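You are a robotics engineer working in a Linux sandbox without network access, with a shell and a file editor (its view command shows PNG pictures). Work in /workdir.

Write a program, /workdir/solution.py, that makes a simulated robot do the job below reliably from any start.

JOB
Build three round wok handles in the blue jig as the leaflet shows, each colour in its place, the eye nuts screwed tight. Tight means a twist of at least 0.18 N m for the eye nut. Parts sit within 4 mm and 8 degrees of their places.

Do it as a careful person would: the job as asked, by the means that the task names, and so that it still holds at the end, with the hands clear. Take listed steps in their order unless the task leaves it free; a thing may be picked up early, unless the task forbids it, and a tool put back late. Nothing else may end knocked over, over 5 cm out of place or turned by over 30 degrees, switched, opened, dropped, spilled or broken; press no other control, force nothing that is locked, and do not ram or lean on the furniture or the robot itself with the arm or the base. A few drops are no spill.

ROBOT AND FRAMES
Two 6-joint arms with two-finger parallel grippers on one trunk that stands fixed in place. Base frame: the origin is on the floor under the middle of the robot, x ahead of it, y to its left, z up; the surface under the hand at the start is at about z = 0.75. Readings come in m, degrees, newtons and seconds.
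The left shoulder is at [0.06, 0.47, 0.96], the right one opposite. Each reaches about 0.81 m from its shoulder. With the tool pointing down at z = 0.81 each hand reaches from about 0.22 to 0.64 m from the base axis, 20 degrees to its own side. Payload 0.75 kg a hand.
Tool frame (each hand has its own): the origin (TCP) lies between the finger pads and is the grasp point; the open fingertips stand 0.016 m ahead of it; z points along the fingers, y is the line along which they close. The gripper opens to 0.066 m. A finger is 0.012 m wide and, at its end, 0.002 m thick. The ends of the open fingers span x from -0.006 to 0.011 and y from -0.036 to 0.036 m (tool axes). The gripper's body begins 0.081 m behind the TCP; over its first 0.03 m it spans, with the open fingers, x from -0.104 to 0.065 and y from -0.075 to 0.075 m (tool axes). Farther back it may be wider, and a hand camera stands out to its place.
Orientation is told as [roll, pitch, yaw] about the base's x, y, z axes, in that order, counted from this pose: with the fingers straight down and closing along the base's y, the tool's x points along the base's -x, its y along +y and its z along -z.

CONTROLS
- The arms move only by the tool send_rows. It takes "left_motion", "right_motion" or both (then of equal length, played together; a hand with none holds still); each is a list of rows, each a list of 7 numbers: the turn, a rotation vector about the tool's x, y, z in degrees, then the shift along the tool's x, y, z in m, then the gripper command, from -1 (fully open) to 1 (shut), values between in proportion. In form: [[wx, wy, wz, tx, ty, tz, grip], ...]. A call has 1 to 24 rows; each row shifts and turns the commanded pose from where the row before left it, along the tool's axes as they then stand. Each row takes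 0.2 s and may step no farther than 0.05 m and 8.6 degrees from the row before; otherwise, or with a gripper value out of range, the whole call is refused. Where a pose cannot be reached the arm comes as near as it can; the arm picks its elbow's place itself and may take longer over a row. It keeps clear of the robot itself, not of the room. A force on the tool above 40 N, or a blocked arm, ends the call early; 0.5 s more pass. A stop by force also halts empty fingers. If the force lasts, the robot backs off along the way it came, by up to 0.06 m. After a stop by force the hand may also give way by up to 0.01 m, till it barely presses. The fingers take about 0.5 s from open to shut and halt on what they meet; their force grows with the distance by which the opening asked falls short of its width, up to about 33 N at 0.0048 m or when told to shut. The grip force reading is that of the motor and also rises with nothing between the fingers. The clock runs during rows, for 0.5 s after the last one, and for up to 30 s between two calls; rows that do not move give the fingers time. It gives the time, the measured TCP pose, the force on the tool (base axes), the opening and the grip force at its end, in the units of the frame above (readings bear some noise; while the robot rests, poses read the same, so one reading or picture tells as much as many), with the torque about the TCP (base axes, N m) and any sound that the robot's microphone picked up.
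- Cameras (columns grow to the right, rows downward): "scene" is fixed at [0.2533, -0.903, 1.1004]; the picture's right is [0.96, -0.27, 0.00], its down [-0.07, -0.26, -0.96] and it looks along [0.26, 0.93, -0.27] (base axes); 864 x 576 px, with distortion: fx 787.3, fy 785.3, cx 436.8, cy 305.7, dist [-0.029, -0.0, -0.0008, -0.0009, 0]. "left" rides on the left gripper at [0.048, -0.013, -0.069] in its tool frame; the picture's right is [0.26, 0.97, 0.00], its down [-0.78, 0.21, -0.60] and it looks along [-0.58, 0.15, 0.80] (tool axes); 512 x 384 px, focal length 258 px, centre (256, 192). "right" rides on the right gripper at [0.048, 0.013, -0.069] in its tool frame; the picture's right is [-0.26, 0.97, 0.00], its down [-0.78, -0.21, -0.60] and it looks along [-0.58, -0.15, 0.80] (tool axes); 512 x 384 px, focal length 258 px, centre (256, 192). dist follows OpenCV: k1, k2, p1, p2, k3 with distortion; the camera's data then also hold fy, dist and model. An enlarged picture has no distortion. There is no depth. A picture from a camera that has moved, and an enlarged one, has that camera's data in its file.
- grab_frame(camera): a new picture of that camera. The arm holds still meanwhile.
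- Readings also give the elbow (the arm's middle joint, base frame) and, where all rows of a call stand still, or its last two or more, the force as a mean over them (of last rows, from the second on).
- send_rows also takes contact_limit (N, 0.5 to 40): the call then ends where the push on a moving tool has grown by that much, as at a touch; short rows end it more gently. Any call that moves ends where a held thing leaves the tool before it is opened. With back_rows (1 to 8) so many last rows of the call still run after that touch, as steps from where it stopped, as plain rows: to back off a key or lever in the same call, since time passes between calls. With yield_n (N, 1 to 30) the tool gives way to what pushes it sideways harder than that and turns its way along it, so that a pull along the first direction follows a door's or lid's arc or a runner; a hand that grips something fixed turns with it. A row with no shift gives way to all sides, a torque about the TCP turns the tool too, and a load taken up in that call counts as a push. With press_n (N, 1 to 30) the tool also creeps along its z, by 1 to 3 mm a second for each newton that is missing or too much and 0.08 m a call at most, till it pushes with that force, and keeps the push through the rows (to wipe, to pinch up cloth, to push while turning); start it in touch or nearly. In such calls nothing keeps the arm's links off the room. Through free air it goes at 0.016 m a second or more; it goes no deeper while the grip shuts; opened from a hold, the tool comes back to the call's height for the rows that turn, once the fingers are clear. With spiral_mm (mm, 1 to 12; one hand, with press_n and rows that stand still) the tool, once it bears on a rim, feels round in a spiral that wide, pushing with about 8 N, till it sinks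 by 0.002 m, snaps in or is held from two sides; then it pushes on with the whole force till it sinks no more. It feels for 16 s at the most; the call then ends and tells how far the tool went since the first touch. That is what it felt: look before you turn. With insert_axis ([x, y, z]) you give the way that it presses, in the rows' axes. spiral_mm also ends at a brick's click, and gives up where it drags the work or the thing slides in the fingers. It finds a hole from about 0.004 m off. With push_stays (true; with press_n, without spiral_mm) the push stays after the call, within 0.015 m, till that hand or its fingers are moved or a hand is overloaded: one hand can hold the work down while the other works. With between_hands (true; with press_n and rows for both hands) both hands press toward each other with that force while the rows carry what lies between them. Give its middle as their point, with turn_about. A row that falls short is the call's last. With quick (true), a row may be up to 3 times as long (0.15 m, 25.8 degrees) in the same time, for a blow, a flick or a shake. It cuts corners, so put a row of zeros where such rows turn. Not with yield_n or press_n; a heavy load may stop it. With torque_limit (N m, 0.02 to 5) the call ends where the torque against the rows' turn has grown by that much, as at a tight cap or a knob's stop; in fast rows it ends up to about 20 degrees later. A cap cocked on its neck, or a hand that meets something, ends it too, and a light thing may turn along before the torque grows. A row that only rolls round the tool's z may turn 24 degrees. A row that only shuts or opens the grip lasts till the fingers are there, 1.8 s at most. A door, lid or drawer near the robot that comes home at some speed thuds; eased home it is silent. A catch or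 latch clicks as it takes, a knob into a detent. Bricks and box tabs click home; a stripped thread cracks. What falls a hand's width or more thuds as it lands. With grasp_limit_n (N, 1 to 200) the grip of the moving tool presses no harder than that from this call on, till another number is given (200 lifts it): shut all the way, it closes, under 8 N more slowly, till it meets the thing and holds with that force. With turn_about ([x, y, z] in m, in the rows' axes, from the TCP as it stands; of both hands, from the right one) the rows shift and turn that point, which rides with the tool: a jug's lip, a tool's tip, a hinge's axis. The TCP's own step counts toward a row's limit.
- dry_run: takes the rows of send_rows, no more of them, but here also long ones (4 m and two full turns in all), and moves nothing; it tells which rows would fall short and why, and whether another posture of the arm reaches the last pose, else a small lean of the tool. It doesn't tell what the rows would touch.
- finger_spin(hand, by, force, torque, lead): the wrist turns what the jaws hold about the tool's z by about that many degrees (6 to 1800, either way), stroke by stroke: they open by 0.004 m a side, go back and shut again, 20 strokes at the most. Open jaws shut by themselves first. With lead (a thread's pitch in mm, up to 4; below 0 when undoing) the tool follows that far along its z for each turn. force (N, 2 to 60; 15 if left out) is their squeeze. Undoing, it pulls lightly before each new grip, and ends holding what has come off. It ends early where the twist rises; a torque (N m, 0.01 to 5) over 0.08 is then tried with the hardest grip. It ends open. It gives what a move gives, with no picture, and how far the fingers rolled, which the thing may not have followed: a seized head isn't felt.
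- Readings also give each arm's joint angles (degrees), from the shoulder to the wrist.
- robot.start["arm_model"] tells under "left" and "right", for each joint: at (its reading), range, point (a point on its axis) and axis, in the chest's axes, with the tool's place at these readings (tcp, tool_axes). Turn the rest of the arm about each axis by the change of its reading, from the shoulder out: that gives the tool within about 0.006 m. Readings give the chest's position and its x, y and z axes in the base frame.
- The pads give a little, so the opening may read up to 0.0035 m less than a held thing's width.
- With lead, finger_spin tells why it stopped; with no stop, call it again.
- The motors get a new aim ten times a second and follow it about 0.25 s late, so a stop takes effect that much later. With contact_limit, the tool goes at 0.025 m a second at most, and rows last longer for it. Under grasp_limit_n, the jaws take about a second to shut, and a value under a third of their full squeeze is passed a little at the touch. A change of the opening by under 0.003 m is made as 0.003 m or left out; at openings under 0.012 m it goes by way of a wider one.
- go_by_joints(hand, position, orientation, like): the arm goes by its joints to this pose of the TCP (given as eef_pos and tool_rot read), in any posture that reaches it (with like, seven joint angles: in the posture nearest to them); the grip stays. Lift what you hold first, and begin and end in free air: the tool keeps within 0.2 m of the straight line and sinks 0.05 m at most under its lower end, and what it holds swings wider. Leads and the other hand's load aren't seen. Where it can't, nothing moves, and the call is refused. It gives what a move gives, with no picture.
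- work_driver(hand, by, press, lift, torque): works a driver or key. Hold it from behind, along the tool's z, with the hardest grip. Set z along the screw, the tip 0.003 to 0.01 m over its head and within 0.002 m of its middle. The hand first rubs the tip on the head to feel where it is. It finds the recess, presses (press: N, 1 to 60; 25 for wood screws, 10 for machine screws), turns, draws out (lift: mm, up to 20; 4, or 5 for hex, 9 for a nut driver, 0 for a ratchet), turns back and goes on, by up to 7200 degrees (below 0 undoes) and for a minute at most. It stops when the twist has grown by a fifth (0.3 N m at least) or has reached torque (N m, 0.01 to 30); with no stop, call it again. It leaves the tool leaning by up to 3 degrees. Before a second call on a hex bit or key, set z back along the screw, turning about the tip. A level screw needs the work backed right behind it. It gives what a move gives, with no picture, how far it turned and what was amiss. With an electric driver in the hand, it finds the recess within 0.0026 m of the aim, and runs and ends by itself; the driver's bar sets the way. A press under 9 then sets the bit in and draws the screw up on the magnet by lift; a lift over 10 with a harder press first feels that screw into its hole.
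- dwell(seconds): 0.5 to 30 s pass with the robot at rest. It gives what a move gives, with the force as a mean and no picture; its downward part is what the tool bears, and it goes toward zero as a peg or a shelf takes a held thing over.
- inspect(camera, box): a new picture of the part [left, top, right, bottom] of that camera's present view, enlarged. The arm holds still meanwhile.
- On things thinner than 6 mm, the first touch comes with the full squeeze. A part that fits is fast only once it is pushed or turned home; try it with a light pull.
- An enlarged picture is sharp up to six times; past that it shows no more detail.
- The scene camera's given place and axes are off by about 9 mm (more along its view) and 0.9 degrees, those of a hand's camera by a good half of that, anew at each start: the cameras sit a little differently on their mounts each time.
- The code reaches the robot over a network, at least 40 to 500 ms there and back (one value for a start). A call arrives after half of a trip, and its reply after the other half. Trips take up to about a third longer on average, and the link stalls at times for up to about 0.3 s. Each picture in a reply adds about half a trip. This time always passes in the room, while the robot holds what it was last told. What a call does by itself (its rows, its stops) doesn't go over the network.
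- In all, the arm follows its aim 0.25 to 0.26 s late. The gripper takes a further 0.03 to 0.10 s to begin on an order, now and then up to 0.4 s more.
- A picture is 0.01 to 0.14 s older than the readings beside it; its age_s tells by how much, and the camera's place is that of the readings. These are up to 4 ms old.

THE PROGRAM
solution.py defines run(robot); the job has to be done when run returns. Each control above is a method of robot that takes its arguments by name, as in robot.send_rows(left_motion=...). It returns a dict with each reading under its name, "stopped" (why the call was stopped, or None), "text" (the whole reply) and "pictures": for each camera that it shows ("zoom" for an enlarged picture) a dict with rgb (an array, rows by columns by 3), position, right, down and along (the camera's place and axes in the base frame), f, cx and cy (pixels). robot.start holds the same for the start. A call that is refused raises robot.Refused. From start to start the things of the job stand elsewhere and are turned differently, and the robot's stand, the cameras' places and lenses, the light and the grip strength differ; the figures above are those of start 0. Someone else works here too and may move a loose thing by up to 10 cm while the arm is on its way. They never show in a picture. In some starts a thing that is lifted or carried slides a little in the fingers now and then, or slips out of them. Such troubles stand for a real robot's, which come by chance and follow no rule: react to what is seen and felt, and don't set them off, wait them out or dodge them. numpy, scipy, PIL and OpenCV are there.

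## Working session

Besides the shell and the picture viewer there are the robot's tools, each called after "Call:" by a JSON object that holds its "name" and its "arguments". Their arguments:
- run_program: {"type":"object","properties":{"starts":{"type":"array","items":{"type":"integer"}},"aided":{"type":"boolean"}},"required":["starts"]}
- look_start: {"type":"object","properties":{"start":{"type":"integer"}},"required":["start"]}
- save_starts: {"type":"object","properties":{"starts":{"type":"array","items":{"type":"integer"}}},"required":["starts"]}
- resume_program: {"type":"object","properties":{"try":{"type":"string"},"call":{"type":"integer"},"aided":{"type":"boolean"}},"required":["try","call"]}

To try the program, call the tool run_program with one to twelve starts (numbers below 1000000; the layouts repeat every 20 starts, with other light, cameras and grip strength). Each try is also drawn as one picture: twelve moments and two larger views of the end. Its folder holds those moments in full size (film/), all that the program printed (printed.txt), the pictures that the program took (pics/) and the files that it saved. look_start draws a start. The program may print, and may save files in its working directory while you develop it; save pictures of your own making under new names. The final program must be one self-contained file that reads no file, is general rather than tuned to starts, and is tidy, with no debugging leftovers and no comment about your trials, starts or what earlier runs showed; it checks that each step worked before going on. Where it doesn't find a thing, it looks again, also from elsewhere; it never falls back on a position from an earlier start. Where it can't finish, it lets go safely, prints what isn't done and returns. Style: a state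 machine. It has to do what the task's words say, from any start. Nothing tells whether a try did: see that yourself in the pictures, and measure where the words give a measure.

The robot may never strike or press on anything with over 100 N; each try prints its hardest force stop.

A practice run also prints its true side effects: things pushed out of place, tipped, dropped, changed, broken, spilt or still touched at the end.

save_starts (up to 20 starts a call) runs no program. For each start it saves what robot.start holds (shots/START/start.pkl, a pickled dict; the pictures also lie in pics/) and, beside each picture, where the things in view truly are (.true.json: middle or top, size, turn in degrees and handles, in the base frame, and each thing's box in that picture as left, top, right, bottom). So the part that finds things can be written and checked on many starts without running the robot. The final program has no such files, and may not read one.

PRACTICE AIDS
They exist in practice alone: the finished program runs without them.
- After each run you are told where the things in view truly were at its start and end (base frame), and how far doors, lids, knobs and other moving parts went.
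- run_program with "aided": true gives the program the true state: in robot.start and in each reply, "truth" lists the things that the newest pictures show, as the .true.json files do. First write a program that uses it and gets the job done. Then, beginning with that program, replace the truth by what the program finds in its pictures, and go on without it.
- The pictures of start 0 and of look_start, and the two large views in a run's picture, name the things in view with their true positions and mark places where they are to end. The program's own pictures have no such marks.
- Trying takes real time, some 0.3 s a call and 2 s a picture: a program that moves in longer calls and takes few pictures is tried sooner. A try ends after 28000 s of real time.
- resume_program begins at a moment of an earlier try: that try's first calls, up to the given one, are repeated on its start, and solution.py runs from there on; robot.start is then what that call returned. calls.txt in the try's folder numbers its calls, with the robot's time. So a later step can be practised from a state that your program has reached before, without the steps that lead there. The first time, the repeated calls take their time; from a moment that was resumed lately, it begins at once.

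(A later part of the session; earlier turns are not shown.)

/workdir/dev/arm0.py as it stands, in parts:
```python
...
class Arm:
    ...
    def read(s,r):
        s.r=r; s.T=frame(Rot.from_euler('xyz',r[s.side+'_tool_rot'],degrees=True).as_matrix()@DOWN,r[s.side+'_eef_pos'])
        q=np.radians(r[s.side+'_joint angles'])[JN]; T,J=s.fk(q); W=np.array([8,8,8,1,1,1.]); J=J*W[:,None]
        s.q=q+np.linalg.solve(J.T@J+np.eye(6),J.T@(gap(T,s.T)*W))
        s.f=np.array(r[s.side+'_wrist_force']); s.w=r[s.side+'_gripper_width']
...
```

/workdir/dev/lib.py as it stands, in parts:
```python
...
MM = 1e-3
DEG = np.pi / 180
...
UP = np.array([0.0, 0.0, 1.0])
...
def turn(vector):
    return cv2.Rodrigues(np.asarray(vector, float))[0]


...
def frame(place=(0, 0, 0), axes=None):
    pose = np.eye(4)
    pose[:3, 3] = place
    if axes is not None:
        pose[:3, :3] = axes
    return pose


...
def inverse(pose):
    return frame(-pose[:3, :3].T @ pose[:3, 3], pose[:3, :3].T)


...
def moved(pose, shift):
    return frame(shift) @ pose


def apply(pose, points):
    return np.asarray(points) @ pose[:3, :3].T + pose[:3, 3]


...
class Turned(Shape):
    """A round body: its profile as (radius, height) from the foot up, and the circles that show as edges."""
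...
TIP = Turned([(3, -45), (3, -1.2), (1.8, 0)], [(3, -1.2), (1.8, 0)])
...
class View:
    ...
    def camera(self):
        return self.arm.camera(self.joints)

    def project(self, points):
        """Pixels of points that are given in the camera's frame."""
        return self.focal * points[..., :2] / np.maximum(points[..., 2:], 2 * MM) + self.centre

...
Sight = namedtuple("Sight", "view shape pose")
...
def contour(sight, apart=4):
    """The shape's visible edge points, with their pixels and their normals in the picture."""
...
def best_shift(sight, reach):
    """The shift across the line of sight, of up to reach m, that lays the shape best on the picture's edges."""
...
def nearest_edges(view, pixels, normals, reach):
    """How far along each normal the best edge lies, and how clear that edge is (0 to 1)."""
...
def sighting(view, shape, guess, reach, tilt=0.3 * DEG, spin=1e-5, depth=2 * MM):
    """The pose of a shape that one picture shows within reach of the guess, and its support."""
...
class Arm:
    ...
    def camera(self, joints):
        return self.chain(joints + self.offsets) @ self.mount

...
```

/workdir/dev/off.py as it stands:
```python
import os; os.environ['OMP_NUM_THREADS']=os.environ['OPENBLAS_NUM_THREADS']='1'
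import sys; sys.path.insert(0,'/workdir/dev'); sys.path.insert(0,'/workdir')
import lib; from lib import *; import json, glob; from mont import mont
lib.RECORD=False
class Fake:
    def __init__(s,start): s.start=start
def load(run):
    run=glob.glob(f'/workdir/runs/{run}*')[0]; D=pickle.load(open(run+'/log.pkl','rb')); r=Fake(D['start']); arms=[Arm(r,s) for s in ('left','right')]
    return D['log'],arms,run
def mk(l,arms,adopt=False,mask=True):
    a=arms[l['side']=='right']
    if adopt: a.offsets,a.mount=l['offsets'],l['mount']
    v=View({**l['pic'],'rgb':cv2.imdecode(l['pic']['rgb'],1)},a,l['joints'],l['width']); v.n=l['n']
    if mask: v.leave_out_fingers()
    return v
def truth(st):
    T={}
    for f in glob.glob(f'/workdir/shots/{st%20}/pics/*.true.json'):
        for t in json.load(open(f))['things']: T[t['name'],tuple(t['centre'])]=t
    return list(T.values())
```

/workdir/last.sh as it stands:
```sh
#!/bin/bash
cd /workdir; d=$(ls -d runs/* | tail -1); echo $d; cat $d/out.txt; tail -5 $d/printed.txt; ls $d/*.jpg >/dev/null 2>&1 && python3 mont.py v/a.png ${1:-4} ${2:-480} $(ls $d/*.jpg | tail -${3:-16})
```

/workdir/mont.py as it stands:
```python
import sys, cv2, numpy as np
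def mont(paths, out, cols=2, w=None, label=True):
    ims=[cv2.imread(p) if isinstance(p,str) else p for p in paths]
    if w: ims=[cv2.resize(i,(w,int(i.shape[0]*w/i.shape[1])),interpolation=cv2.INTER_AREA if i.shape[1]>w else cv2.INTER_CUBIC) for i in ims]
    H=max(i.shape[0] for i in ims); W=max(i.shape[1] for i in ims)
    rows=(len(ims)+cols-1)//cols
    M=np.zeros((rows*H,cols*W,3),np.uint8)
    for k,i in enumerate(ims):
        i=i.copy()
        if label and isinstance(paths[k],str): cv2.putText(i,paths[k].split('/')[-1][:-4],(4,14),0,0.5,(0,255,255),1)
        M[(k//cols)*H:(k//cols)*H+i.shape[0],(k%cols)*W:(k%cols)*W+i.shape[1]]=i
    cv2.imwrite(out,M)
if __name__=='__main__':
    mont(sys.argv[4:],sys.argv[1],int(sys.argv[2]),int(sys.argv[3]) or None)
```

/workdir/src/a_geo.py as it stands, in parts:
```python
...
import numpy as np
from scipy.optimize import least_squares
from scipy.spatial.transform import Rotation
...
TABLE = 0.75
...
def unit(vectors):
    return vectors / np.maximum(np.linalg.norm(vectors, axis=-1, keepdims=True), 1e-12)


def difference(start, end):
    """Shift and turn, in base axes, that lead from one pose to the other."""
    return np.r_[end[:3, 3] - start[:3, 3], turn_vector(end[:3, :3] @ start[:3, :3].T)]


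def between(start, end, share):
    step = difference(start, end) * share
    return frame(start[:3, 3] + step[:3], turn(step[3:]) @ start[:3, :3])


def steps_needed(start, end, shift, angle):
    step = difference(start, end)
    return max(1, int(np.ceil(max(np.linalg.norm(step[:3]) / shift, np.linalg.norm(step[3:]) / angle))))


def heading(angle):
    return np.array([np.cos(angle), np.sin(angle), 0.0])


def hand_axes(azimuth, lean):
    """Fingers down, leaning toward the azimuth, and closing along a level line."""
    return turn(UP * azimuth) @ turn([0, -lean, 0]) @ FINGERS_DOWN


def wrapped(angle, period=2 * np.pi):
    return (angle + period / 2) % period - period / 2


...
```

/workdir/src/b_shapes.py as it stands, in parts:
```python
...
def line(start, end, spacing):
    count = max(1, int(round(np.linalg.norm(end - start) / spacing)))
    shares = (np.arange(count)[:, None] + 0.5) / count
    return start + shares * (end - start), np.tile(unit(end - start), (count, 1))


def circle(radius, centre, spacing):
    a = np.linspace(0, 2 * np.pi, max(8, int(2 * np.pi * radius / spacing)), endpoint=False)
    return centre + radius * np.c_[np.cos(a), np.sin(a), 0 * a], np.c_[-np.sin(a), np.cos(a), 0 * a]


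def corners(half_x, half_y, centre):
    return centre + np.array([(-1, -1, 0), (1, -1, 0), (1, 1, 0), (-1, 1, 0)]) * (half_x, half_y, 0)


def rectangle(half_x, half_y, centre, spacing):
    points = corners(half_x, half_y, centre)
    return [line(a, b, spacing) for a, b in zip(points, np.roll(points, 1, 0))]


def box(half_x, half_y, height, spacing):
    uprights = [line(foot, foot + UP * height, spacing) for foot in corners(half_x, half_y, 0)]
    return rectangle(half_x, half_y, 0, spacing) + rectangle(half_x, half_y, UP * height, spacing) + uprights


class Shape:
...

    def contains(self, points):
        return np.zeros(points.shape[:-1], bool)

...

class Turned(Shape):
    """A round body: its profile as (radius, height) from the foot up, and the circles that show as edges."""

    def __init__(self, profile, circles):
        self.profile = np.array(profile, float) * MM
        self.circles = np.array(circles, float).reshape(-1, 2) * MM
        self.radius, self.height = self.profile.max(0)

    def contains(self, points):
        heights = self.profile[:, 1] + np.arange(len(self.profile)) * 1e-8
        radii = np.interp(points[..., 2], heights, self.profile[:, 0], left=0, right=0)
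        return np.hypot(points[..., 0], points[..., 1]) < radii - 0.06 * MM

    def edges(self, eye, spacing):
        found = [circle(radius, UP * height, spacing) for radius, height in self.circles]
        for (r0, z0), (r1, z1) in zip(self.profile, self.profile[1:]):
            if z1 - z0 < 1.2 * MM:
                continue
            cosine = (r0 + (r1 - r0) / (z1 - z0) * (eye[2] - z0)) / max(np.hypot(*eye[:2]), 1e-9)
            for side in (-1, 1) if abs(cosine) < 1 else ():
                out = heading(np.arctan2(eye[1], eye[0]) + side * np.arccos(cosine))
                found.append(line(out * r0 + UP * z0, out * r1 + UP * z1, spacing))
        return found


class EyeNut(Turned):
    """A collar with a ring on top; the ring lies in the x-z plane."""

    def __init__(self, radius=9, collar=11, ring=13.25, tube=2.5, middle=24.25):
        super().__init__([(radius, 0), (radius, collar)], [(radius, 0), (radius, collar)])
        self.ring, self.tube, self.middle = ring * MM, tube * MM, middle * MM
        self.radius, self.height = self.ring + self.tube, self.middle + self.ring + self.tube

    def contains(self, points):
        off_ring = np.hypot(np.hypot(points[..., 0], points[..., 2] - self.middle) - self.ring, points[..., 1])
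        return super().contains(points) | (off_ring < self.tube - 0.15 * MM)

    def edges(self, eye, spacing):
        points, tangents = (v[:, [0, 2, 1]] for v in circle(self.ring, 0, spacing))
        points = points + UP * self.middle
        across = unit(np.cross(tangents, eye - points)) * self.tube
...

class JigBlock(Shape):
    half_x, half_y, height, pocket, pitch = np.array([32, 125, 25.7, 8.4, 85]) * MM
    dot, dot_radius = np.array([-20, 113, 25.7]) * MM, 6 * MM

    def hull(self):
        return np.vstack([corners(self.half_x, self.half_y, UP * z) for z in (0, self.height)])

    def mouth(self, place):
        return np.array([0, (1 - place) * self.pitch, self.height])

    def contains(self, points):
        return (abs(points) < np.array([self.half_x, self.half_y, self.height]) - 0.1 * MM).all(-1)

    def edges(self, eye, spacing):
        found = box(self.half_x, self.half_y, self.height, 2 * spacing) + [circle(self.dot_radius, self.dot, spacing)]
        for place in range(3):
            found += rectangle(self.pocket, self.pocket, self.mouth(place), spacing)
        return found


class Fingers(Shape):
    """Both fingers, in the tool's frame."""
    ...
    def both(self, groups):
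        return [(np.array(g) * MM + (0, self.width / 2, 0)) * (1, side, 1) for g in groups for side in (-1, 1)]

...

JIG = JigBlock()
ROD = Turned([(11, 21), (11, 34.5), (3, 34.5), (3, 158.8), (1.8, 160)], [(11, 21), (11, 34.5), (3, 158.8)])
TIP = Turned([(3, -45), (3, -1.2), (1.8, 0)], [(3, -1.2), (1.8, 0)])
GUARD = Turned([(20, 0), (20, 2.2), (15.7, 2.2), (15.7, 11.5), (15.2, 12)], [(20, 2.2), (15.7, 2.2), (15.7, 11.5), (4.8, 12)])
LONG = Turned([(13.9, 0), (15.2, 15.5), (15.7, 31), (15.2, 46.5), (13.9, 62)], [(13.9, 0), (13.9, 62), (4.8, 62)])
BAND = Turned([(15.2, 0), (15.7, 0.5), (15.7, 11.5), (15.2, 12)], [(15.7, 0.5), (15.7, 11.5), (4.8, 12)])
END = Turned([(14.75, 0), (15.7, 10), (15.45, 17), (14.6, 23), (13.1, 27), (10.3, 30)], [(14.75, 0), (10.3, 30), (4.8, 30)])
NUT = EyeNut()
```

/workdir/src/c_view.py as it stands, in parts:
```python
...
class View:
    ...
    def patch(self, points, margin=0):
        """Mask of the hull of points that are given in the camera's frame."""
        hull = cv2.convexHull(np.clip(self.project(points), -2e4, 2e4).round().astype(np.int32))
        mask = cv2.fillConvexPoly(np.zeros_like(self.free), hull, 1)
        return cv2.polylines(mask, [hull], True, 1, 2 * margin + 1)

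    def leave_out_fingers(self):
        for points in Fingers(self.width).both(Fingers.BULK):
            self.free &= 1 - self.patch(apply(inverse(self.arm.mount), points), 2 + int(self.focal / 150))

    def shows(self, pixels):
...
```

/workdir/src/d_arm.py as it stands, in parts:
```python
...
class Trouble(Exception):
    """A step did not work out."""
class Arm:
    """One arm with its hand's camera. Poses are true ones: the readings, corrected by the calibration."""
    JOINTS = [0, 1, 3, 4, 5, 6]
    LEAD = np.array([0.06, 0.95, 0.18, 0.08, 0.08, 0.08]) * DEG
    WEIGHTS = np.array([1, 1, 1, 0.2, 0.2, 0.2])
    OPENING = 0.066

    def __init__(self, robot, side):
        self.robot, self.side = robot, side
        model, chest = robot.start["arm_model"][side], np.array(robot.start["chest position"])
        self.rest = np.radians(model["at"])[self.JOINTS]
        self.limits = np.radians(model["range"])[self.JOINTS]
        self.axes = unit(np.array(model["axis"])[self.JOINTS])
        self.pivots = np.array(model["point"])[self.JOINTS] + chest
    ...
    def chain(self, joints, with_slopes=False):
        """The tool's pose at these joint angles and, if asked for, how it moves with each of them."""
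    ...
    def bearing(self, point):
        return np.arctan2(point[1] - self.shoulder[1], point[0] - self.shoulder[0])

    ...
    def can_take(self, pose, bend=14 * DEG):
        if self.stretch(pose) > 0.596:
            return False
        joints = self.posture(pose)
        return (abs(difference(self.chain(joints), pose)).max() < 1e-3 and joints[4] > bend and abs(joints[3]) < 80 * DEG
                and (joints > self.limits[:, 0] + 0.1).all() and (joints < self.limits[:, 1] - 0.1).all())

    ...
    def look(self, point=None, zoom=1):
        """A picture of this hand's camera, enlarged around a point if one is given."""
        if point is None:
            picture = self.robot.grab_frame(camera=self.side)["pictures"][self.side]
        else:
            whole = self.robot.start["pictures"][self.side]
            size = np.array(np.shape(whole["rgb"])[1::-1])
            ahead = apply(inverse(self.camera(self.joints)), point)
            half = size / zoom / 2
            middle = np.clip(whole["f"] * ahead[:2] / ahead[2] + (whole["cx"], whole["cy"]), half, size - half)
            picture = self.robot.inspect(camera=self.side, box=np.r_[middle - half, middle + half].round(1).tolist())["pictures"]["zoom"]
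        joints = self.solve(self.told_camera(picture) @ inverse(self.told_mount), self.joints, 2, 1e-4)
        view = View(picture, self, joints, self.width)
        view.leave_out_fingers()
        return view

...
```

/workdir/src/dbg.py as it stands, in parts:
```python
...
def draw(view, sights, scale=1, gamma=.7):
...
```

Call:
{"name": "resume_program", "arguments": {"try": "011_start3", "call": 119, "aided": true}}

```text
start 3: the program ran to its end; ended at 249 s after 17 calls; force stops 0; side effects: none; picture: runs/012_start3/film.png
truly, at the start (base frame, m): socket rod middle [0.623, 0.285, 0.834], turned -90.0 degrees; flame guard middle [0.539, 0.294, 0.756], turned -74.0 degrees; beech long grip middle [0.625, -0.273, 0.781], turned -105.0 degrees; red grip band middle [0.337, 0.033, 0.756], turned -119.0 degrees; green grip end middle [0.628, -0.345, 0.765], turned -87.0 degrees; socket rod middle [0.623, 0.225, 0.834], turned -90.0 degrees; flame guard middle [0.534, 0.218, 0.756], turned -93.0 degrees; green long grip middle [0.546, -0.412, 0.781], turned -87.0 degrees; white grip band middle [0.332, 0.273, 0.756], turned -89.0 degrees; black grip end middle [0.557, -0.332, 0.765], turned -85.0 degrees; socket rod middle [0.623, 0.165, 0.834], turned -90.0 degrees; flame guard middle [0.424, 0.089, 0.756], turned -79.0 degrees; black long grip middle [0.593, -0.154, 0.781], turned -112.0 degrees; yellow grip band middle [0.463, 0.193, 0.756], turned -85.0 degrees; beech grip end middle [0.405, -0.252, 0.765], turned -112.0 degrees; eye nut middle [0.326, -0.196, 0.77], turned -68.0 degrees
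truly, at the end (base frame, m): socket rod middle [0.623, 0.285, 0.834], turned -90.0 degrees; flame guard middle [0.539, 0.294, 0.756], turned -74.0 degrees; beech long grip middle [0.625, -0.273, 0.781], turned -105.0 degrees; red grip band middle [0.337, 0.033, 0.756], turned -119.0 degrees; green grip end middle [0.628, -0.345, 0.765], turned -87.0 degrees; socket rod middle [0.623, 0.225, 0.834], turned -90.0 degrees; flame guard middle [0.534, 0.218, 0.756], turned -93.0 degrees; green long grip middle [0.546, -0.412, 0.781], turned -87.0 degrees; white grip band middle [0.332, 0.273, 0.756], turned -89.0 degrees; black grip end middle [0.557, -0.332, 0.765], turned -85.0 degrees; socket rod middle [0.498, -0.03, 0.836], turned -90.0 degrees; flame guard middle [0.498, -0.03, 0.797], turned -116.0 degrees; black long grip middle [0.593, -0.154, 0.781], turned -112.0 degrees; yellow grip band middle [0.463, 0.193, 0.756], turned -85.0 degrees; beech grip end middle [0.405, -0.252, 0.765], turned -112.0 degrees; eye nut middle [0.326, -0.196, 0.77], turned -68.0 degrees
```

```bash
cd /workdir && ./last.sh 3 512 9; ls runs/012_start3/pics
```

```text
runs/012_start3
[3] watch [ 0.45 -0.07  0.92] [46.42 22.53 92.95 -2.19 29.89  1.11]
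[6] [ 0.23 -0.22  0.83] True
[8] [([0.326, -0.196, 0.77], -68.0, 0, [0.75, 0.79])]
[8] [ 0.24 -0.15  0.83] True
[10] [([0.326, -0.196, 0.77], -68.0, 0, [0.75, 0.79])]
[10] [ 0.28 -0.28  0.83] True
[12] [([0.326, -0.196, 0.77], -68.0, 0, [0.75, 0.79])]
155_zoom.json
155_zoom.png
156_zoom.json
156_zoom.png
160_zoom.json
160_zoom.png
162_zoom.json
162_zoom.png
164_zoom.json
164_zoom.png
167_zoom.json
167_zoom.png
168_zoom.json
168_zoom.png
169_zoom.json
169_zoom.png
170_zoom.json
170_zoom.png
```

View /workdir/v/a.png

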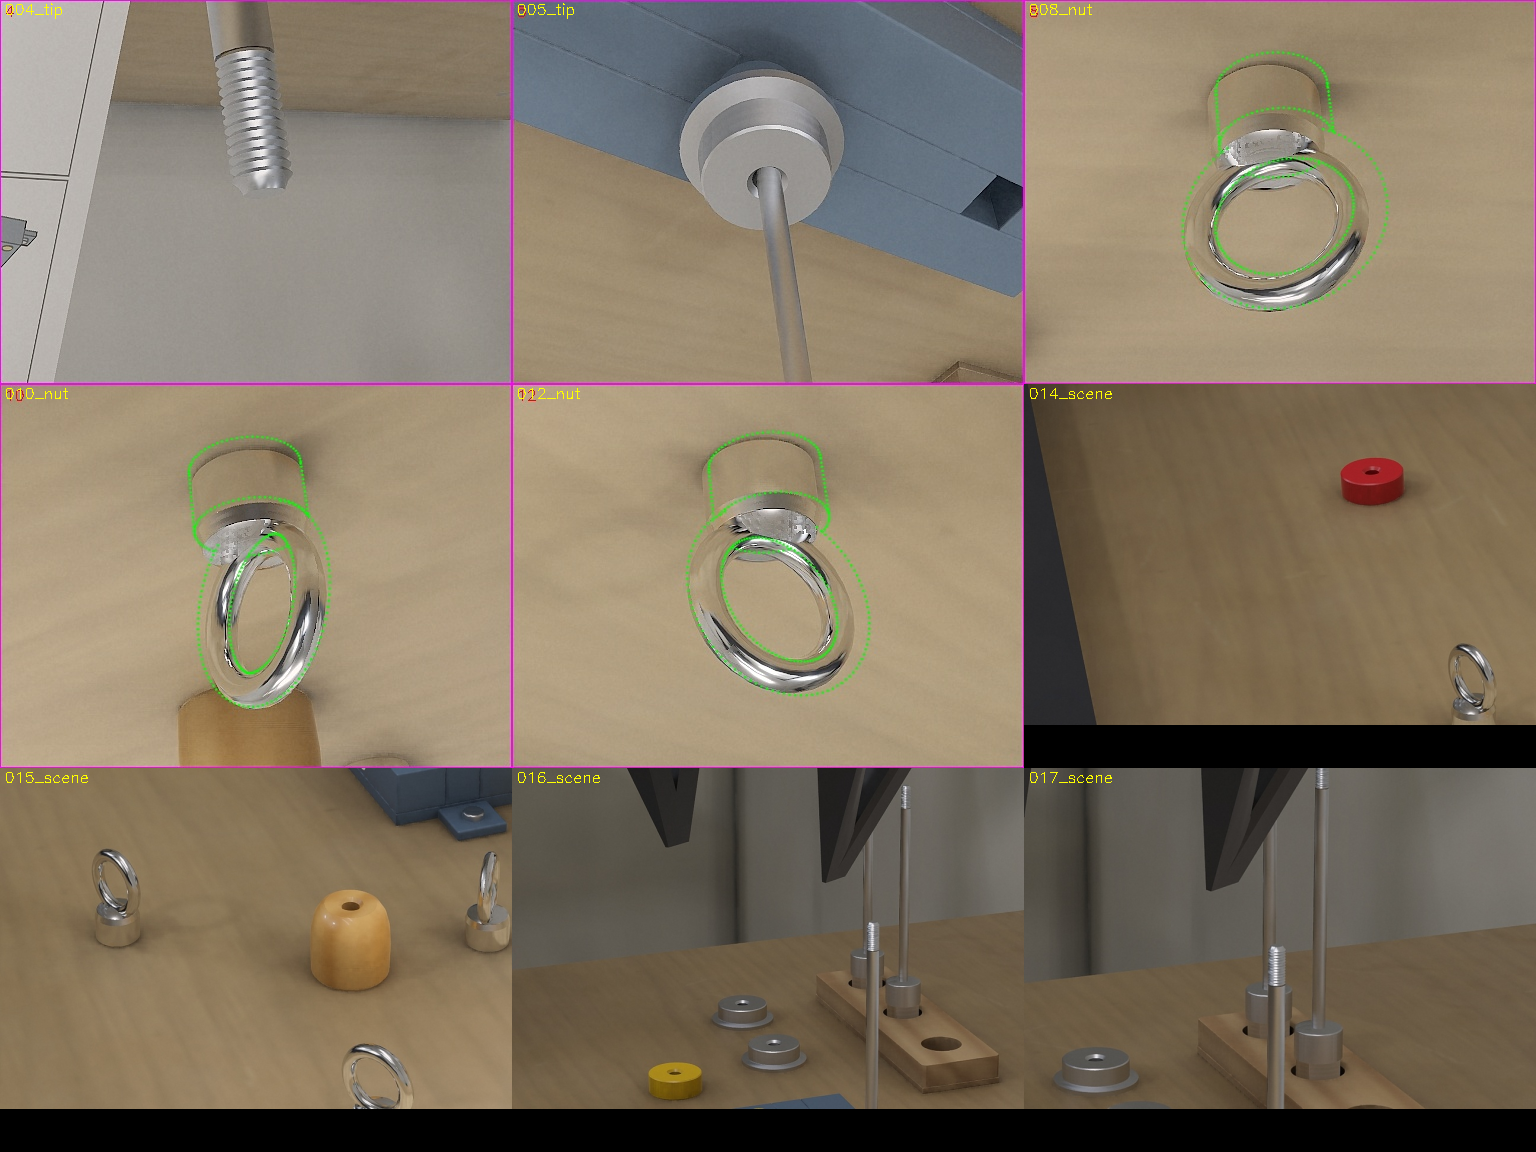

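```bash
cd /workdir && cat > dev/t11.py <<'E'
from off import *
log,arms,run=load('012'); pics=[l for l in log if l['kind']=='pic']; vs=[mk(l,arms,True) for l in pics]
class Nut2(EyeNut):
    def __init__(s,r,h,r2,h2,ring,tube,mid):
        Turned.__init__(s,[(r,0),(r,h),(r2,h2)],[(r,0),(r,h),(r2,h2)]); s.ring,s.tube,s.middle=ring*MM,tube*MM,mid*MM
def proj(v,T,P): return v.project(apply(T,P))
T0=frame((.326,-.196,.75),turn(UP*-68*DEG))
p=np.array([9,12,7.5,14,12,2.5,25.3]); sh=np.zeros((3,3)); yaw=0
def sights(x):
    N=Nut2(*x[:7]); return [Sight(v,N,moved(inverse(v.camera())@T0@frame(axes=turn(UP*x[7]*DEG)),np.r_[x[8+2*k:10+2*k],0]*MM)) for k,v in enumerate(vs[2:5])]
x=np.r_[p,0,np.zeros(6)]
for k,s in enumerate(sights(x)): x[8+2*k:10+2*k]=best_shift(s,.005)[:2]*1e3
def score(x,w=2.):
    tot=0
    for s in sights(x):
        P,u,n=contour(s,3); o,c=nearest_edges(s.view,u,n,w); tot+=(c*np.exp(-.5*(o/w)**2)).mean()
    return -tot/3
from scipy.optimize import minimize
for w in (4,2.5,1.5):
    r=minimize(score,x,args=(w,),method='Powell',options=dict(xtol=.02,ftol=1e-3,maxfev=1200,direc=np.eye(14)*.3),bounds=[(a-1.5,a+1.5) for a in x]); x=r.x; print(x,r.fun)
S=sights(x); ims=[draw(s.view,S) for s in S]
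tip=np.array([.498,-.03,.916]); v=vs[0]
for z in (0,):
    Q,s=sighting(v,TIP,frame(tip),.004); print((Q[:3,3]-tip)*1e3,s); ims.append(draw(v,[Sight(v,TIP,inverse(v.camera())@Q)]))
mont(ims,'/workdir/v/a.png',2,700)
E
python3 dev/t11.py
```

```text
[ 8.65 10.77  8.09 13.51 11.8   2.48 25.37  0.39 -1.31  0.76  0.24  0.71 -1.28 -0.  ] -0.8654345935516553
[ 8.66 10.57  8.1  13.34 11.75  2.46 25.22  0.17 -1.34  0.9   0.29  1.   -1.26  0.18] -0.840049060694632
[ 8.89 10.34  8.02 12.88 11.76  2.55 24.8   0.46 -1.39  1.25  0.24  1.25 -1.31  0.5 ] -0.8114806714493672
[ 2.37 -1.23 -0.81] 0.5505371713120495
```

View /workdir/v/a.png

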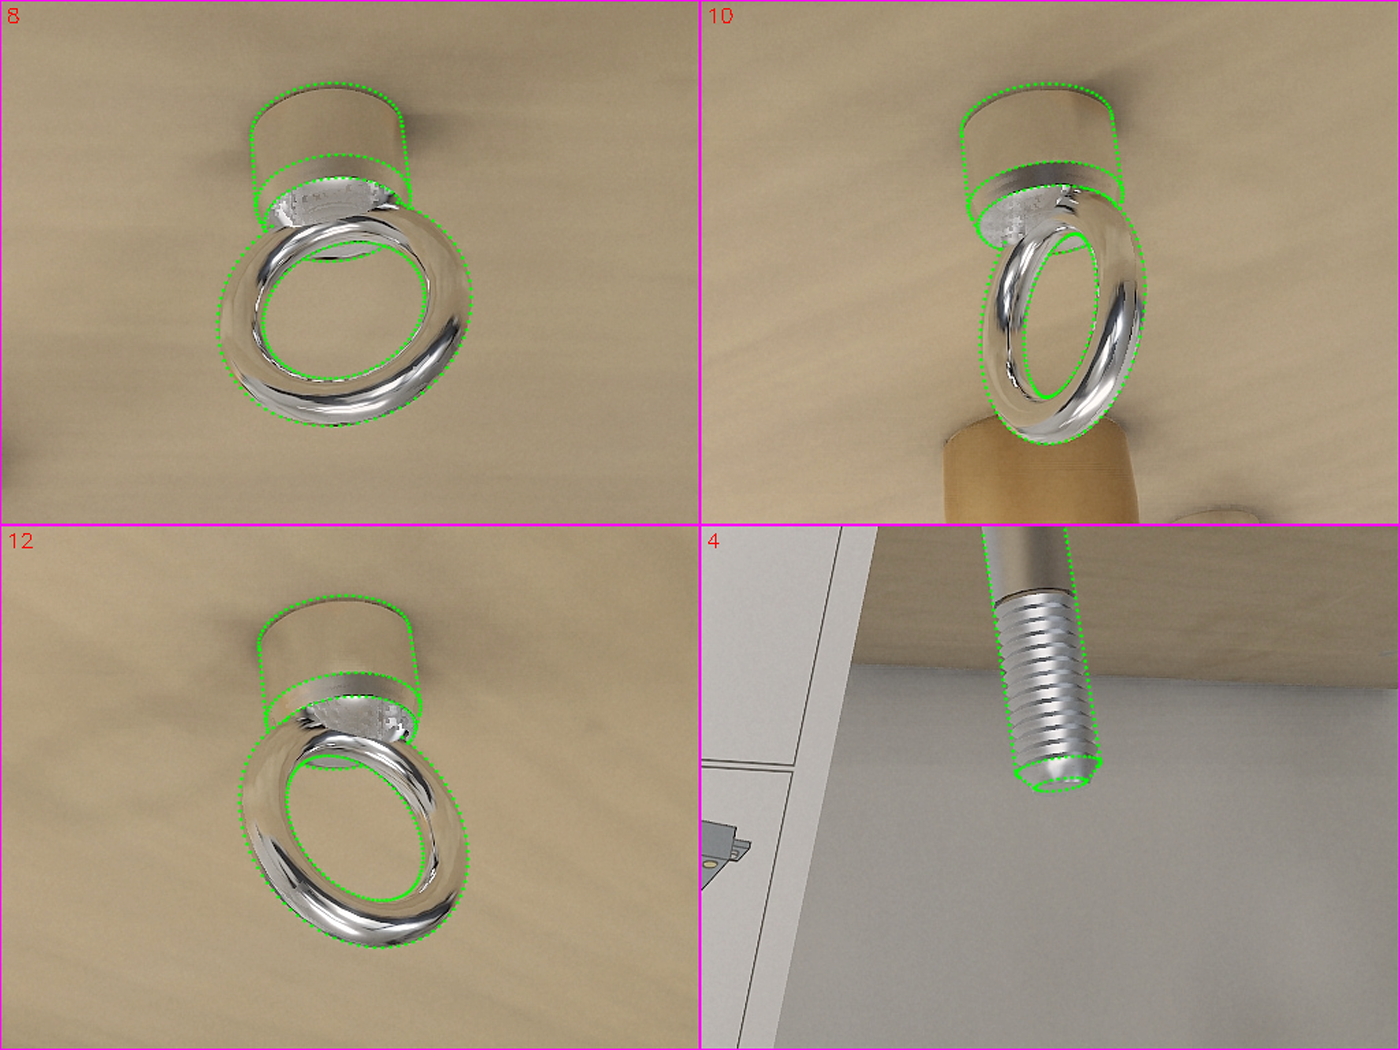

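```bash
cd /workdir && python3 - <<'E'
import json,glob,cv2,numpy as np
from mont import mont
print(json.load(open('shots/0/pics/000_scene.true.json')).keys() if glob.glob('shots/0/pics/000_scene.true.json') else glob.glob('shots/0/pics/*'))
ims=[]
for s in range(20):
    f=sorted(glob.glob(f'shots/{s}/pics/*scene.png'))[0]; im=cv2.imread(f); ims.append(im[110:470,504:])
mont(ims,'v/a.png',5,380,False)
E
```

```text
dict_keys(['time_s', 'things'])
```

View /workdir/v/a.png

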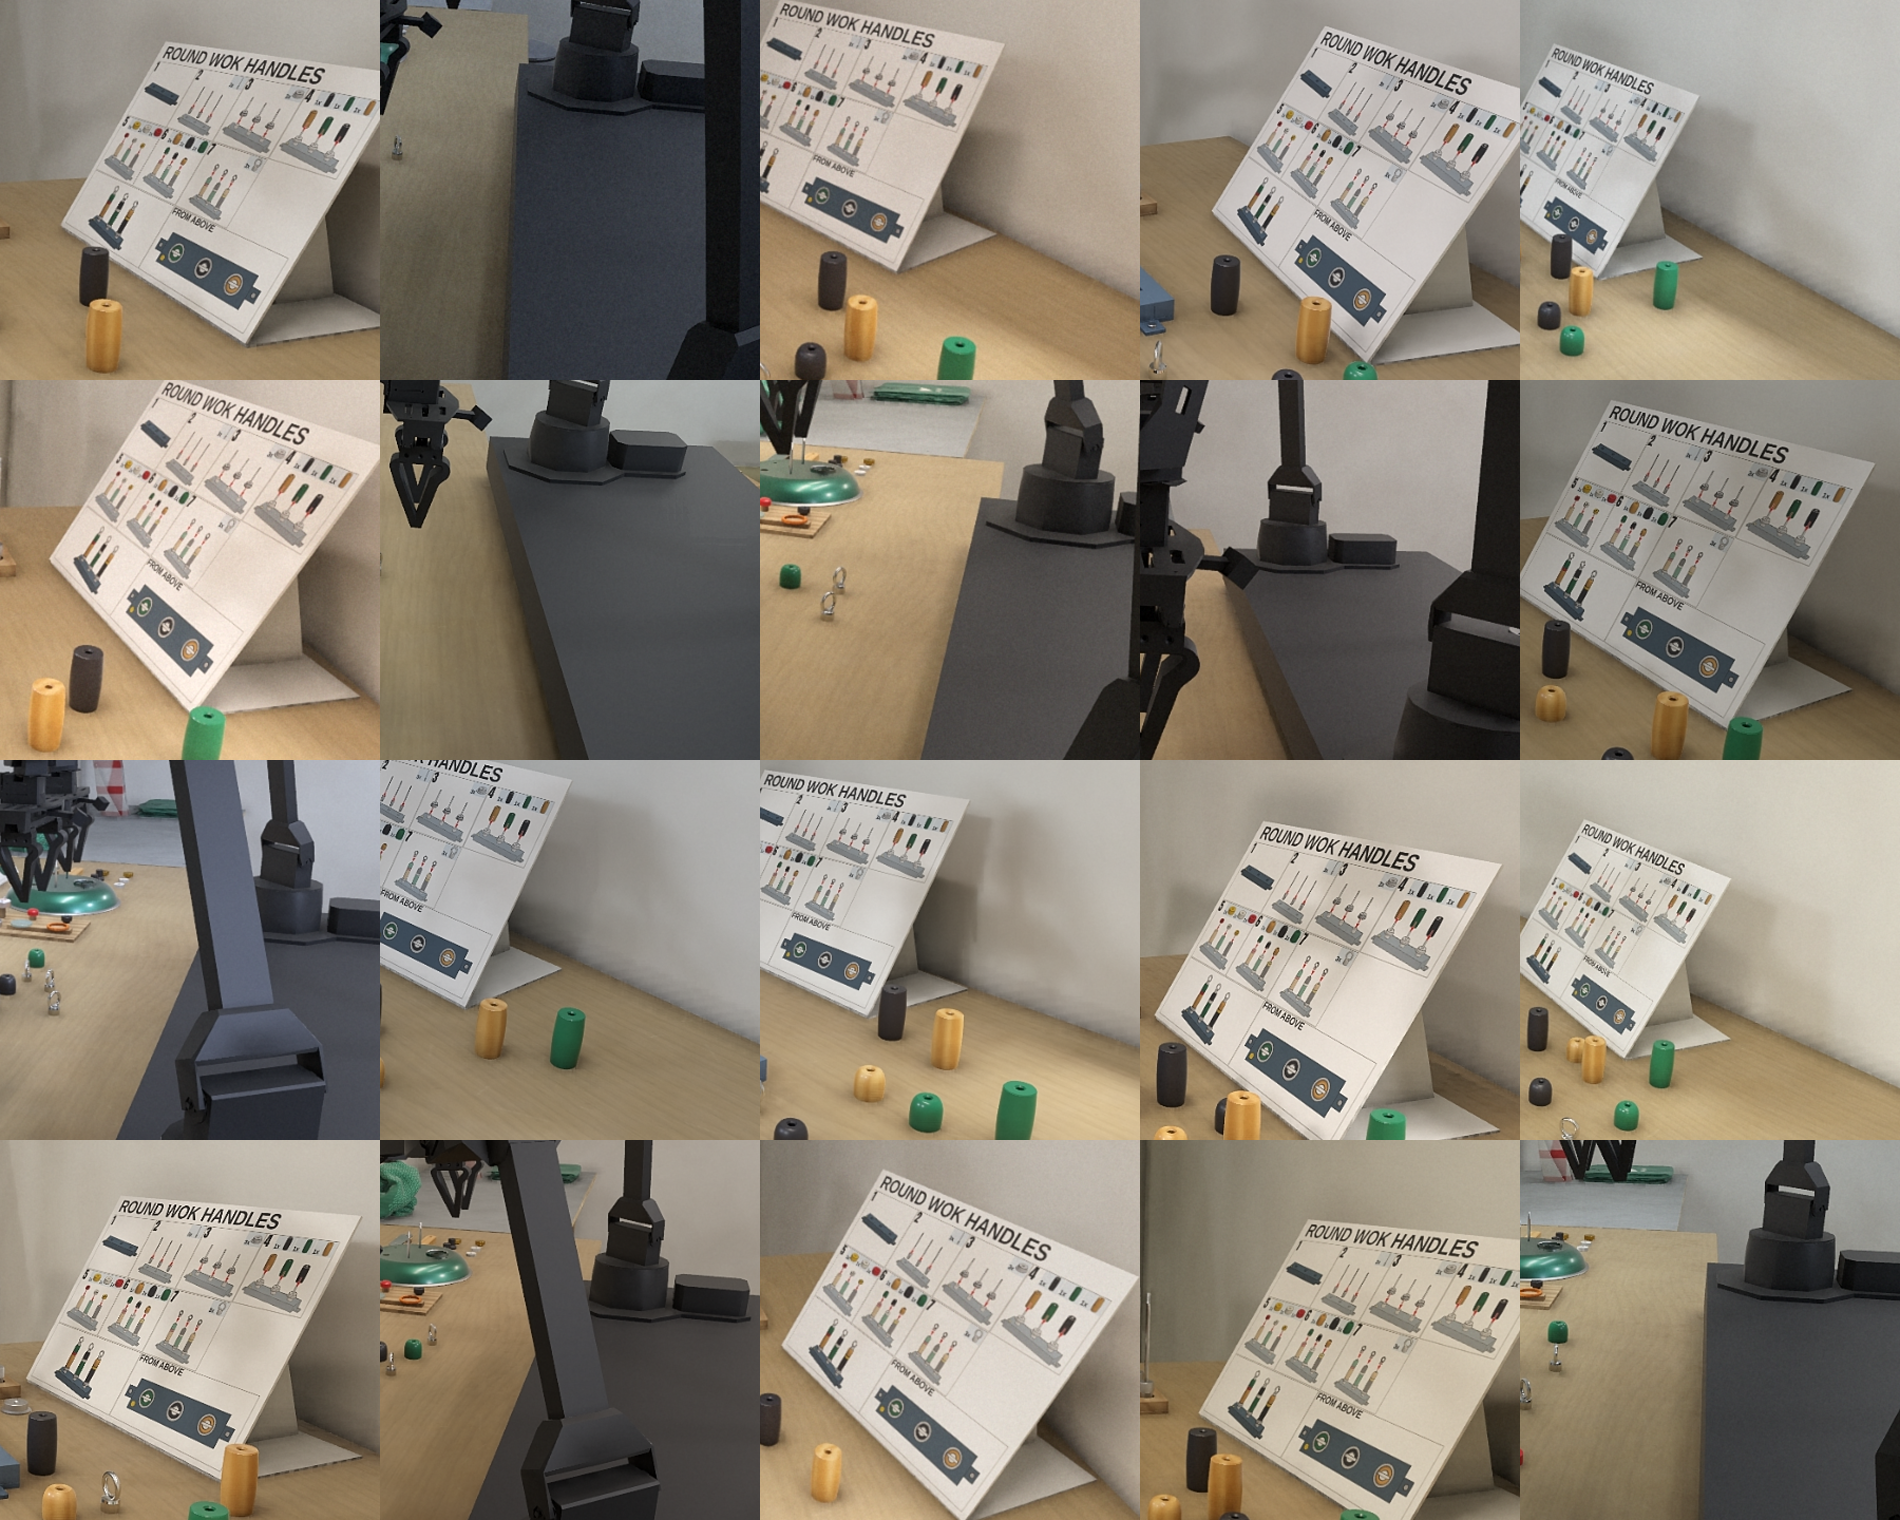

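```bash
cd /workdir && python3 - <<'E'
s=open('src/b_shapes.py').read()
a=s.index('class Turned'); b=s.index('class JigBlock')
s=s[:a]+'''class Turned(Shape):
    """A round body: its profile as (radius, height) from the foot up, and the circles that show as edges.

    The bulk is a profile that holds the whole body. The body looks the same after each turn by its period."""
    period = 0

    def __init__(self, profile, circles, bulk=None):
        self.profile, self.circles, bulk = (np.array(v, float).reshape(-1, 2) * MM for v in (profile, circles, bulk or profile))
        self.radius, self.height = bulk.max(0)
        levels = np.vstack([bulk] + [line(a, b, 8 * MM)[0] for a, b in zip(bulk, bulk[1:])])
        self.skin = np.vstack([circle(radius, UP * height, 8 * MM)[0] for radius, height in levels])

    def contains(self, points):
        heights = self.profile[:, 1] + np.arange(len(self.profile)) * 1e-8
        radii = np.interp(points[..., 2], heights, self.profile[:, 0], left=0, right=0)
        return np.hypot(points[..., 0], points[..., 1]) < radii - 0.06 * MM

    def edges(self, eye, spacing):
        found = [circle(radius, UP * height, spacing) for radius, height in self.circles]
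        for (r0, z0), (r1, z1) in zip(self.profile, self.profile[1:]):
            if z1 - z0 < 1.2 * MM:
                continue
            cosine = (r0 + (r1 - r0) / (z1 - z0) * (eye[2] - z0)) / max(np.hypot(*eye[:2]), 1e-9)
            for side in (-1, 1) if abs(cosine) < 1 else ():
                out = heading(np.arctan2(eye[1], eye[0]) + side * np.arccos(cosine))
                found.append(line(out * r0 + UP * z0, out * r1 + UP * z1, spacing))
        return found


class SocketRod(Turned):
    """A square foot, a collar and a long shank."""
    period, half_foot, foot = np.pi / 2, 8 * MM, 22 * MM

    def __init__(self):
        super().__init__([(11, 22), (11, 35), (3, 35), (3, 158.8), (1.8, 160)], [(11, 22), (11, 35), (3, 158.8)],
                         [(11.3, 0), (11.3, 35), (3, 35), (3, 160)])

    def contains(self, points):
        half = np.array([self.half_foot, self.half_foot, self.foot / 2])
        return super().contains(points) | (abs(points - UP * half[2]) < half - 0.06 * MM).all(-1)

    def edges(self, eye, spacing):
        return super().edges(eye, spacing) + box(self.half_foot, self.half_foot, self.foot, spacing)


class EyeNut(Turned):
    """A collar with a ring on top; the ring lies in the x-z plane."""
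    period, ring, tube, middle = np.pi, 12 * MM, 2.5 * MM, 25.5 * MM

    def __init__(self):
        collar = [(9, 0), (9, 10.7), (8.2, 13.5)]
        super().__init__(collar, collar, [(9, 0), (9, 12), (14.5, 21), (14.5, 30), (7, 40)])

    def contains(self, points):
        off_ring = np.hypot(np.hypot(points[..., 0], points[..., 2] - self.middle) - self.ring, points[..., 1])
        return super().contains(points) | (off_ring < self.tube - 0.15 * MM)

    def edges(self, eye, spacing):
        points, tangents = (v[:, [0, 2, 1]] for v in circle(self.ring, 0, spacing))
        points = points + UP * self.middle
        across = unit(np.cross(tangents, eye - points)) * self.tube
        return super().edges(eye, spacing) + [(points + across, tangents), (points - across, tangents)]


class Mouth(Shape):
    """The rim of one of the jig's pockets."""
    half = 8.4 * MM

    def edges(self, eye, spacing):
        return rectangle(self.half, self.half, 0, spacing)


'''+s[b:]
s=s.replace("half_x, half_y, height, pocket, pitch = np.array([32, 125, 25.7, 8.4, 85]) * MM","half_x, half_y, height, floor, pitch = np.array([32, 125, 25.7, 6, 85]) * MM")
s=s.replace("rectangle(self.pocket, self.pocket,","rectangle(Mouth.half, Mouth.half,")
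s=s.replace('''    def contains(self, points):
        return (abs(points) < np.array([self.half_x''','''    def skin(self):
        across, along = np.meshgrid(np.linspace(-1, 1, 7) * self.half_x, np.linspace(-1, 1, 29) * (self.half_y + 0.02))
        return np.vstack([np.c_[across.ravel(), along.ravel(), np.full(across.size, z)] for z in (self.height / 2, self.height)])

    def contains(self, points):
        return (abs(points) < np.array([self.half_x''')
s=s.replace('JIG = JigBlock()\n','JIG, MOUTH, ROD, NUT = JigBlock(), Mouth(), SocketRod(), EyeNut()\n')
import re
s=re.sub(r'\nROD = .*','',s); s=s.replace('NUT = EyeNut()\n','')
s=s.replace("[(3, -1.2), (1.8, 0)])\nGUARD","[(3, -12.2), (1.8, 0)])\nGUARD")
open('src/b_shapes.py','w').write(s)

s=open('src/c_view.py').read()
s=s.replace('''    def leave_out_fingers(self):
        for points in Fingers(self.width).both(Fingers.BULK):
            self.free &= 1 - self.patch(apply(inverse(self.arm.mount), points), 2 + int(self.focal / 150))
''','''    def leave_out(self, points, margin=2):
        """Disregards the part of the picture that the hull of these points covers."""
        self.free = self.free & (1 - self.patch(apply(inverse(self.camera()), points), margin + int(self.focal / 150)))

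    def leave_out_fingers(self, tool, width):
        for points in Fingers(width).both(Fingers.BULK):
            self.leave_out(apply(tool, points))
''')
open('src/c_view.py','w').write(s)
s=open('src/d_arm.py').read()
s=s.replace("view.leave_out_fingers()","view.leave_out_fingers(self.chain(joints + self.offsets), self.width)")
open('src/d_arm.py','w').write(s)
s=open('dev/off.py').read()
s=s.replace("v.leave_out_fingers()","v.leave_out_fingers(a.chain(v.joints+a.offsets),v.width)")
open('dev/off.py','w').write(s)
E
cat > src/f_room.py <<'E'
# ---------------------------------------------------------------- the parts, and the room between them

# seat: height of the foot in a finished handle; tips: height of the fingertips in a grip; reach: how far the
# fingertips pass the axis; opening: of the jaws before a grip; girth: what they hold; leans: from, best, to.
Kind = namedtuple("Kind", "name shape seat tips reach opening girth leans colours")


def part_kind(name, shape, sizes, leans, colours=("steel",) * 3):
    return Kind(name, shape, *np.array(sizes) * MM, np.array(leans) * DEG, colours)


RODS = part_kind("socket rod", ROD, (0, 88, 8, 24, 6), (14, 22, 34))
GUARDS = part_kind("flame guard", GUARD, (35, 4.2, 3, 43, 31.4), (10, 20, 34))
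LONGS = part_kind("long grip", LONG, (47, 26, 7, 45, 31.4), (10, 20, 34), ("beech", "green", "black"))
BANDS = part_kind("grip band", BAND, (109, 2.5, 3, 43, 31.4), (10, 20, 34), ("red", "white", "yellow"))
ENDS = part_kind("grip end", END, (121, 4.5, 5, 45, 31.4), (10, 20, 34), ("green", "black", "beech"))
NUTS = part_kind("eye nut", NUT, (151, 27, 4, 24, 5), (0, 0, 24))
LEAFLET = [RODS, GUARDS, LONGS, BANDS, ENDS, NUTS]


class Part:
    """A part as last seen. Its place is the jig's pocket that it is in or over, if any."""

    def __init__(self, kind, colour, pose):
        self.kind, self.colour, self.pose, self.place = kind, colour, pose, None

    @property
    def foot(self):
        return self.pose[:3, 3]

    @property
    def yaw(self):
        return np.arctan2(self.pose[1, 0], self.pose[0, 0])

    @property
    def middle(self):
        return apply(self.pose, UP * self.kind.shape.height / 2)

    def skin(self):
        return apply(self.pose, self.kind.shape.skin)


def upright(foot, yaw):
    return frame(foot, turn(UP * yaw))


def grip_pose(kind, foot, azimuth, lean):
    """The tool's pose for a grip on an upright part."""
    axes = hand_axes(azimuth, lean)
    height = kind.tips + 4.9 * MM * np.sin(lean) + kind.reach * np.cos(lean)
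    return frame(foot + UP * height - axes @ (3.4 * MM, 0, 15.7 * MM - kind.reach), axes)


def backed_off(pose, distance):
    return pose @ frame((0, 0, -distance))


class Hand:
    """The room that a hand and its load take up, as convex lumps in the tool's frame."""

    def __init__(self, arm, width, load=None):
        camera = np.vstack([corners(13 * MM, 13 * MM, UP * z * MM) for z in (-20, 3)])
        body = np.vstack([corners(84.5 * MM, 75 * MM, np.array([-19.5, 0, z]) * MM) for z in (-81, -200)])
        self.lumps = [apply(arm.mount, camera), body] + Fingers(width).both(Fingers.BULK) + ([] if load is None else [load])
        self.faces = [np.unique(ConvexHull(lump).equations.round(6), axis=0) for lump in self.lumps]

    def skin(self, pose):
        return apply(pose, np.vstack([(lump[:, None] + lump).reshape(-1, 3) / 2 for lump in self.lumps[:6]]))

    def clearance(self, pose, obstacles):
        near = apply(inverse(pose), obstacles[np.linalg.norm(obstacles - pose[:3, 3], axis=1) < 0.28])
        gaps = [(near @ faces[:, :3].T + faces[:, 3]).max(1).min(initial=1) for faces in self.faces]
        return min(gaps + [apply(pose, np.vstack(self.lumps[:2]))[:, 2].min() - TABLE])


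def strain(arm, hand, poses, obstacles):
    """How awkward these poses are for an arm; infinite if it cannot take them or they touch something."""
    stretch = max(arm.stretch(pose) for pose in poses)
    if stretch > arm.FULL_STRETCH:
        return np.inf
    gap = min(hand.clearance(pose, obstacles) for pose in poses)
    if gap < 2 * MM or not all(arm.can_take(pose) for pose in (poses[0], poses[-1])):
        return np.inf
    twist = wrapped(np.arctan2(-poses[0][0, 1], poses[0][1, 1]) - arm.bearing(poses[0][:3, 3]))
    return (max(0, 12 * MM - gap) / (4 * MM)) ** 2 + (max(0, stretch - 0.56) / 0.018) ** 2 + (twist / (50 * DEG)) ** 2


def raised(arm, pose, height, back=0.0):
    """The pose at that height or above, drawn back toward the shoulder as far as asked and as the reach needs."""
    inward = -heading(arm.bearing(pose[:3, 3]))
    pose = moved(pose, UP * max(0, height - pose[2, 3]) + inward * back)
    return moved(pose, inward * 1.2 * max(0, arm.stretch(pose) - 0.59))


def route(arm, hand, goal, obstacles, margin=22 * MM):
    """Poses that lead the hand to the goal with the most room, up to the margin, and by the shortest such way."""
    start = arm.pose
    ways = [[start, raised(arm, start, height, back), raised(arm, goal, height, ahead), goal]
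            for height in np.arange(0.8, 1.11, 0.05) for back in (0, 0.1) for ahead in (0, 0.1)]
    ways.sort(key=lambda way: sum(np.linalg.norm(a[:3, 3] - b[:3, 3]) for a, b in zip(way, way[1:])))
    ends = [(pose[:3, 3], hand.clearance(pose, obstacles) - 2 * MM) for pose in (start, goal)]

    def lack(pose):
        wanted = min([margin] + [gap + 0.2 * np.linalg.norm(pose[:3, 3] - point) for point, gap in ends])
        return wanted - hand.clearance(pose, obstacles)

    best = (np.inf, None)
    for way in ways:
        worst = 0
        for a, b in zip(way, way[1:]):
            for share in np.linspace(0, 1, steps_needed(a, b, 12 * MM, 5 * DEG) + 1):
                worst = worst if worst >= best[0] else max(worst, lack(between(a, b, share)))
        if worst < best[0] and all(arm.can_take(pose, 8 * DEG) for pose in way[1:-1]):
            best = worst, way
        if best[0] == 0:
            break
    if best[0] > margin:
        raise Trouble("there is no free way for the %s hand" % arm.side)
    return [b for a, b in zip(best[1], best[1][1:]) if b is goal or abs(difference(a, b)).max() > 2 * MM]


E
sed -i 's/^from scipy.optimize import least_squares/from scipy.optimize import least_squares\nfrom scipy.spatial import ConvexHull/' src/a_geo.py
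sed -i 's/    OPENING = 0.066/    OPENING, FULL_STRETCH = 0.066, 0.596/; s/if self.stretch(pose) > 0.596:/if self.stretch(pose) > self.FULL_STRETCH:/' src/d_arm.py
tail -12 src/b_shapes.py
```

```text
    def edges(self, eye, spacing):
        return [line(a + 0.07 * (b - a), b - 0.07 * (b - a), np.linalg.norm(b - a) / 16) for a, b in self.both(self.SHARP)]


JIG, MOUTH, ROD, NUT = JigBlock(), Mouth(), SocketRod(), EyeNut()
TIP = Turned([(3, -45), (3, -1.2), (1.8, 0)], [(3, -12.2), (1.8, 0)])
GUARD = Turned([(20, 0), (20, 2.2), (15.7, 2.2), (15.7, 11.5), (15.2, 12)], [(20, 2.2), (15.7, 2.2), (15.7, 11.5), (4.8, 12)])
LONG = Turned([(13.9, 0), (15.2, 15.5), (15.7, 31), (15.2, 46.5), (13.9, 62)], [(13.9, 0), (13.9, 62), (4.8, 62)])
BAND = Turned([(15.2, 0), (15.7, 0.5), (15.7, 11.5), (15.2, 12)], [(15.7, 0.5), (15.7, 11.5), (4.8, 12)])
END = Turned([(14.75, 0), (15.7, 10), (15.45, 17), (14.6, 23), (13.1, 27), (10.3, 30)], [(14.75, 0), (10.3, 30), (4.8, 30)])
```

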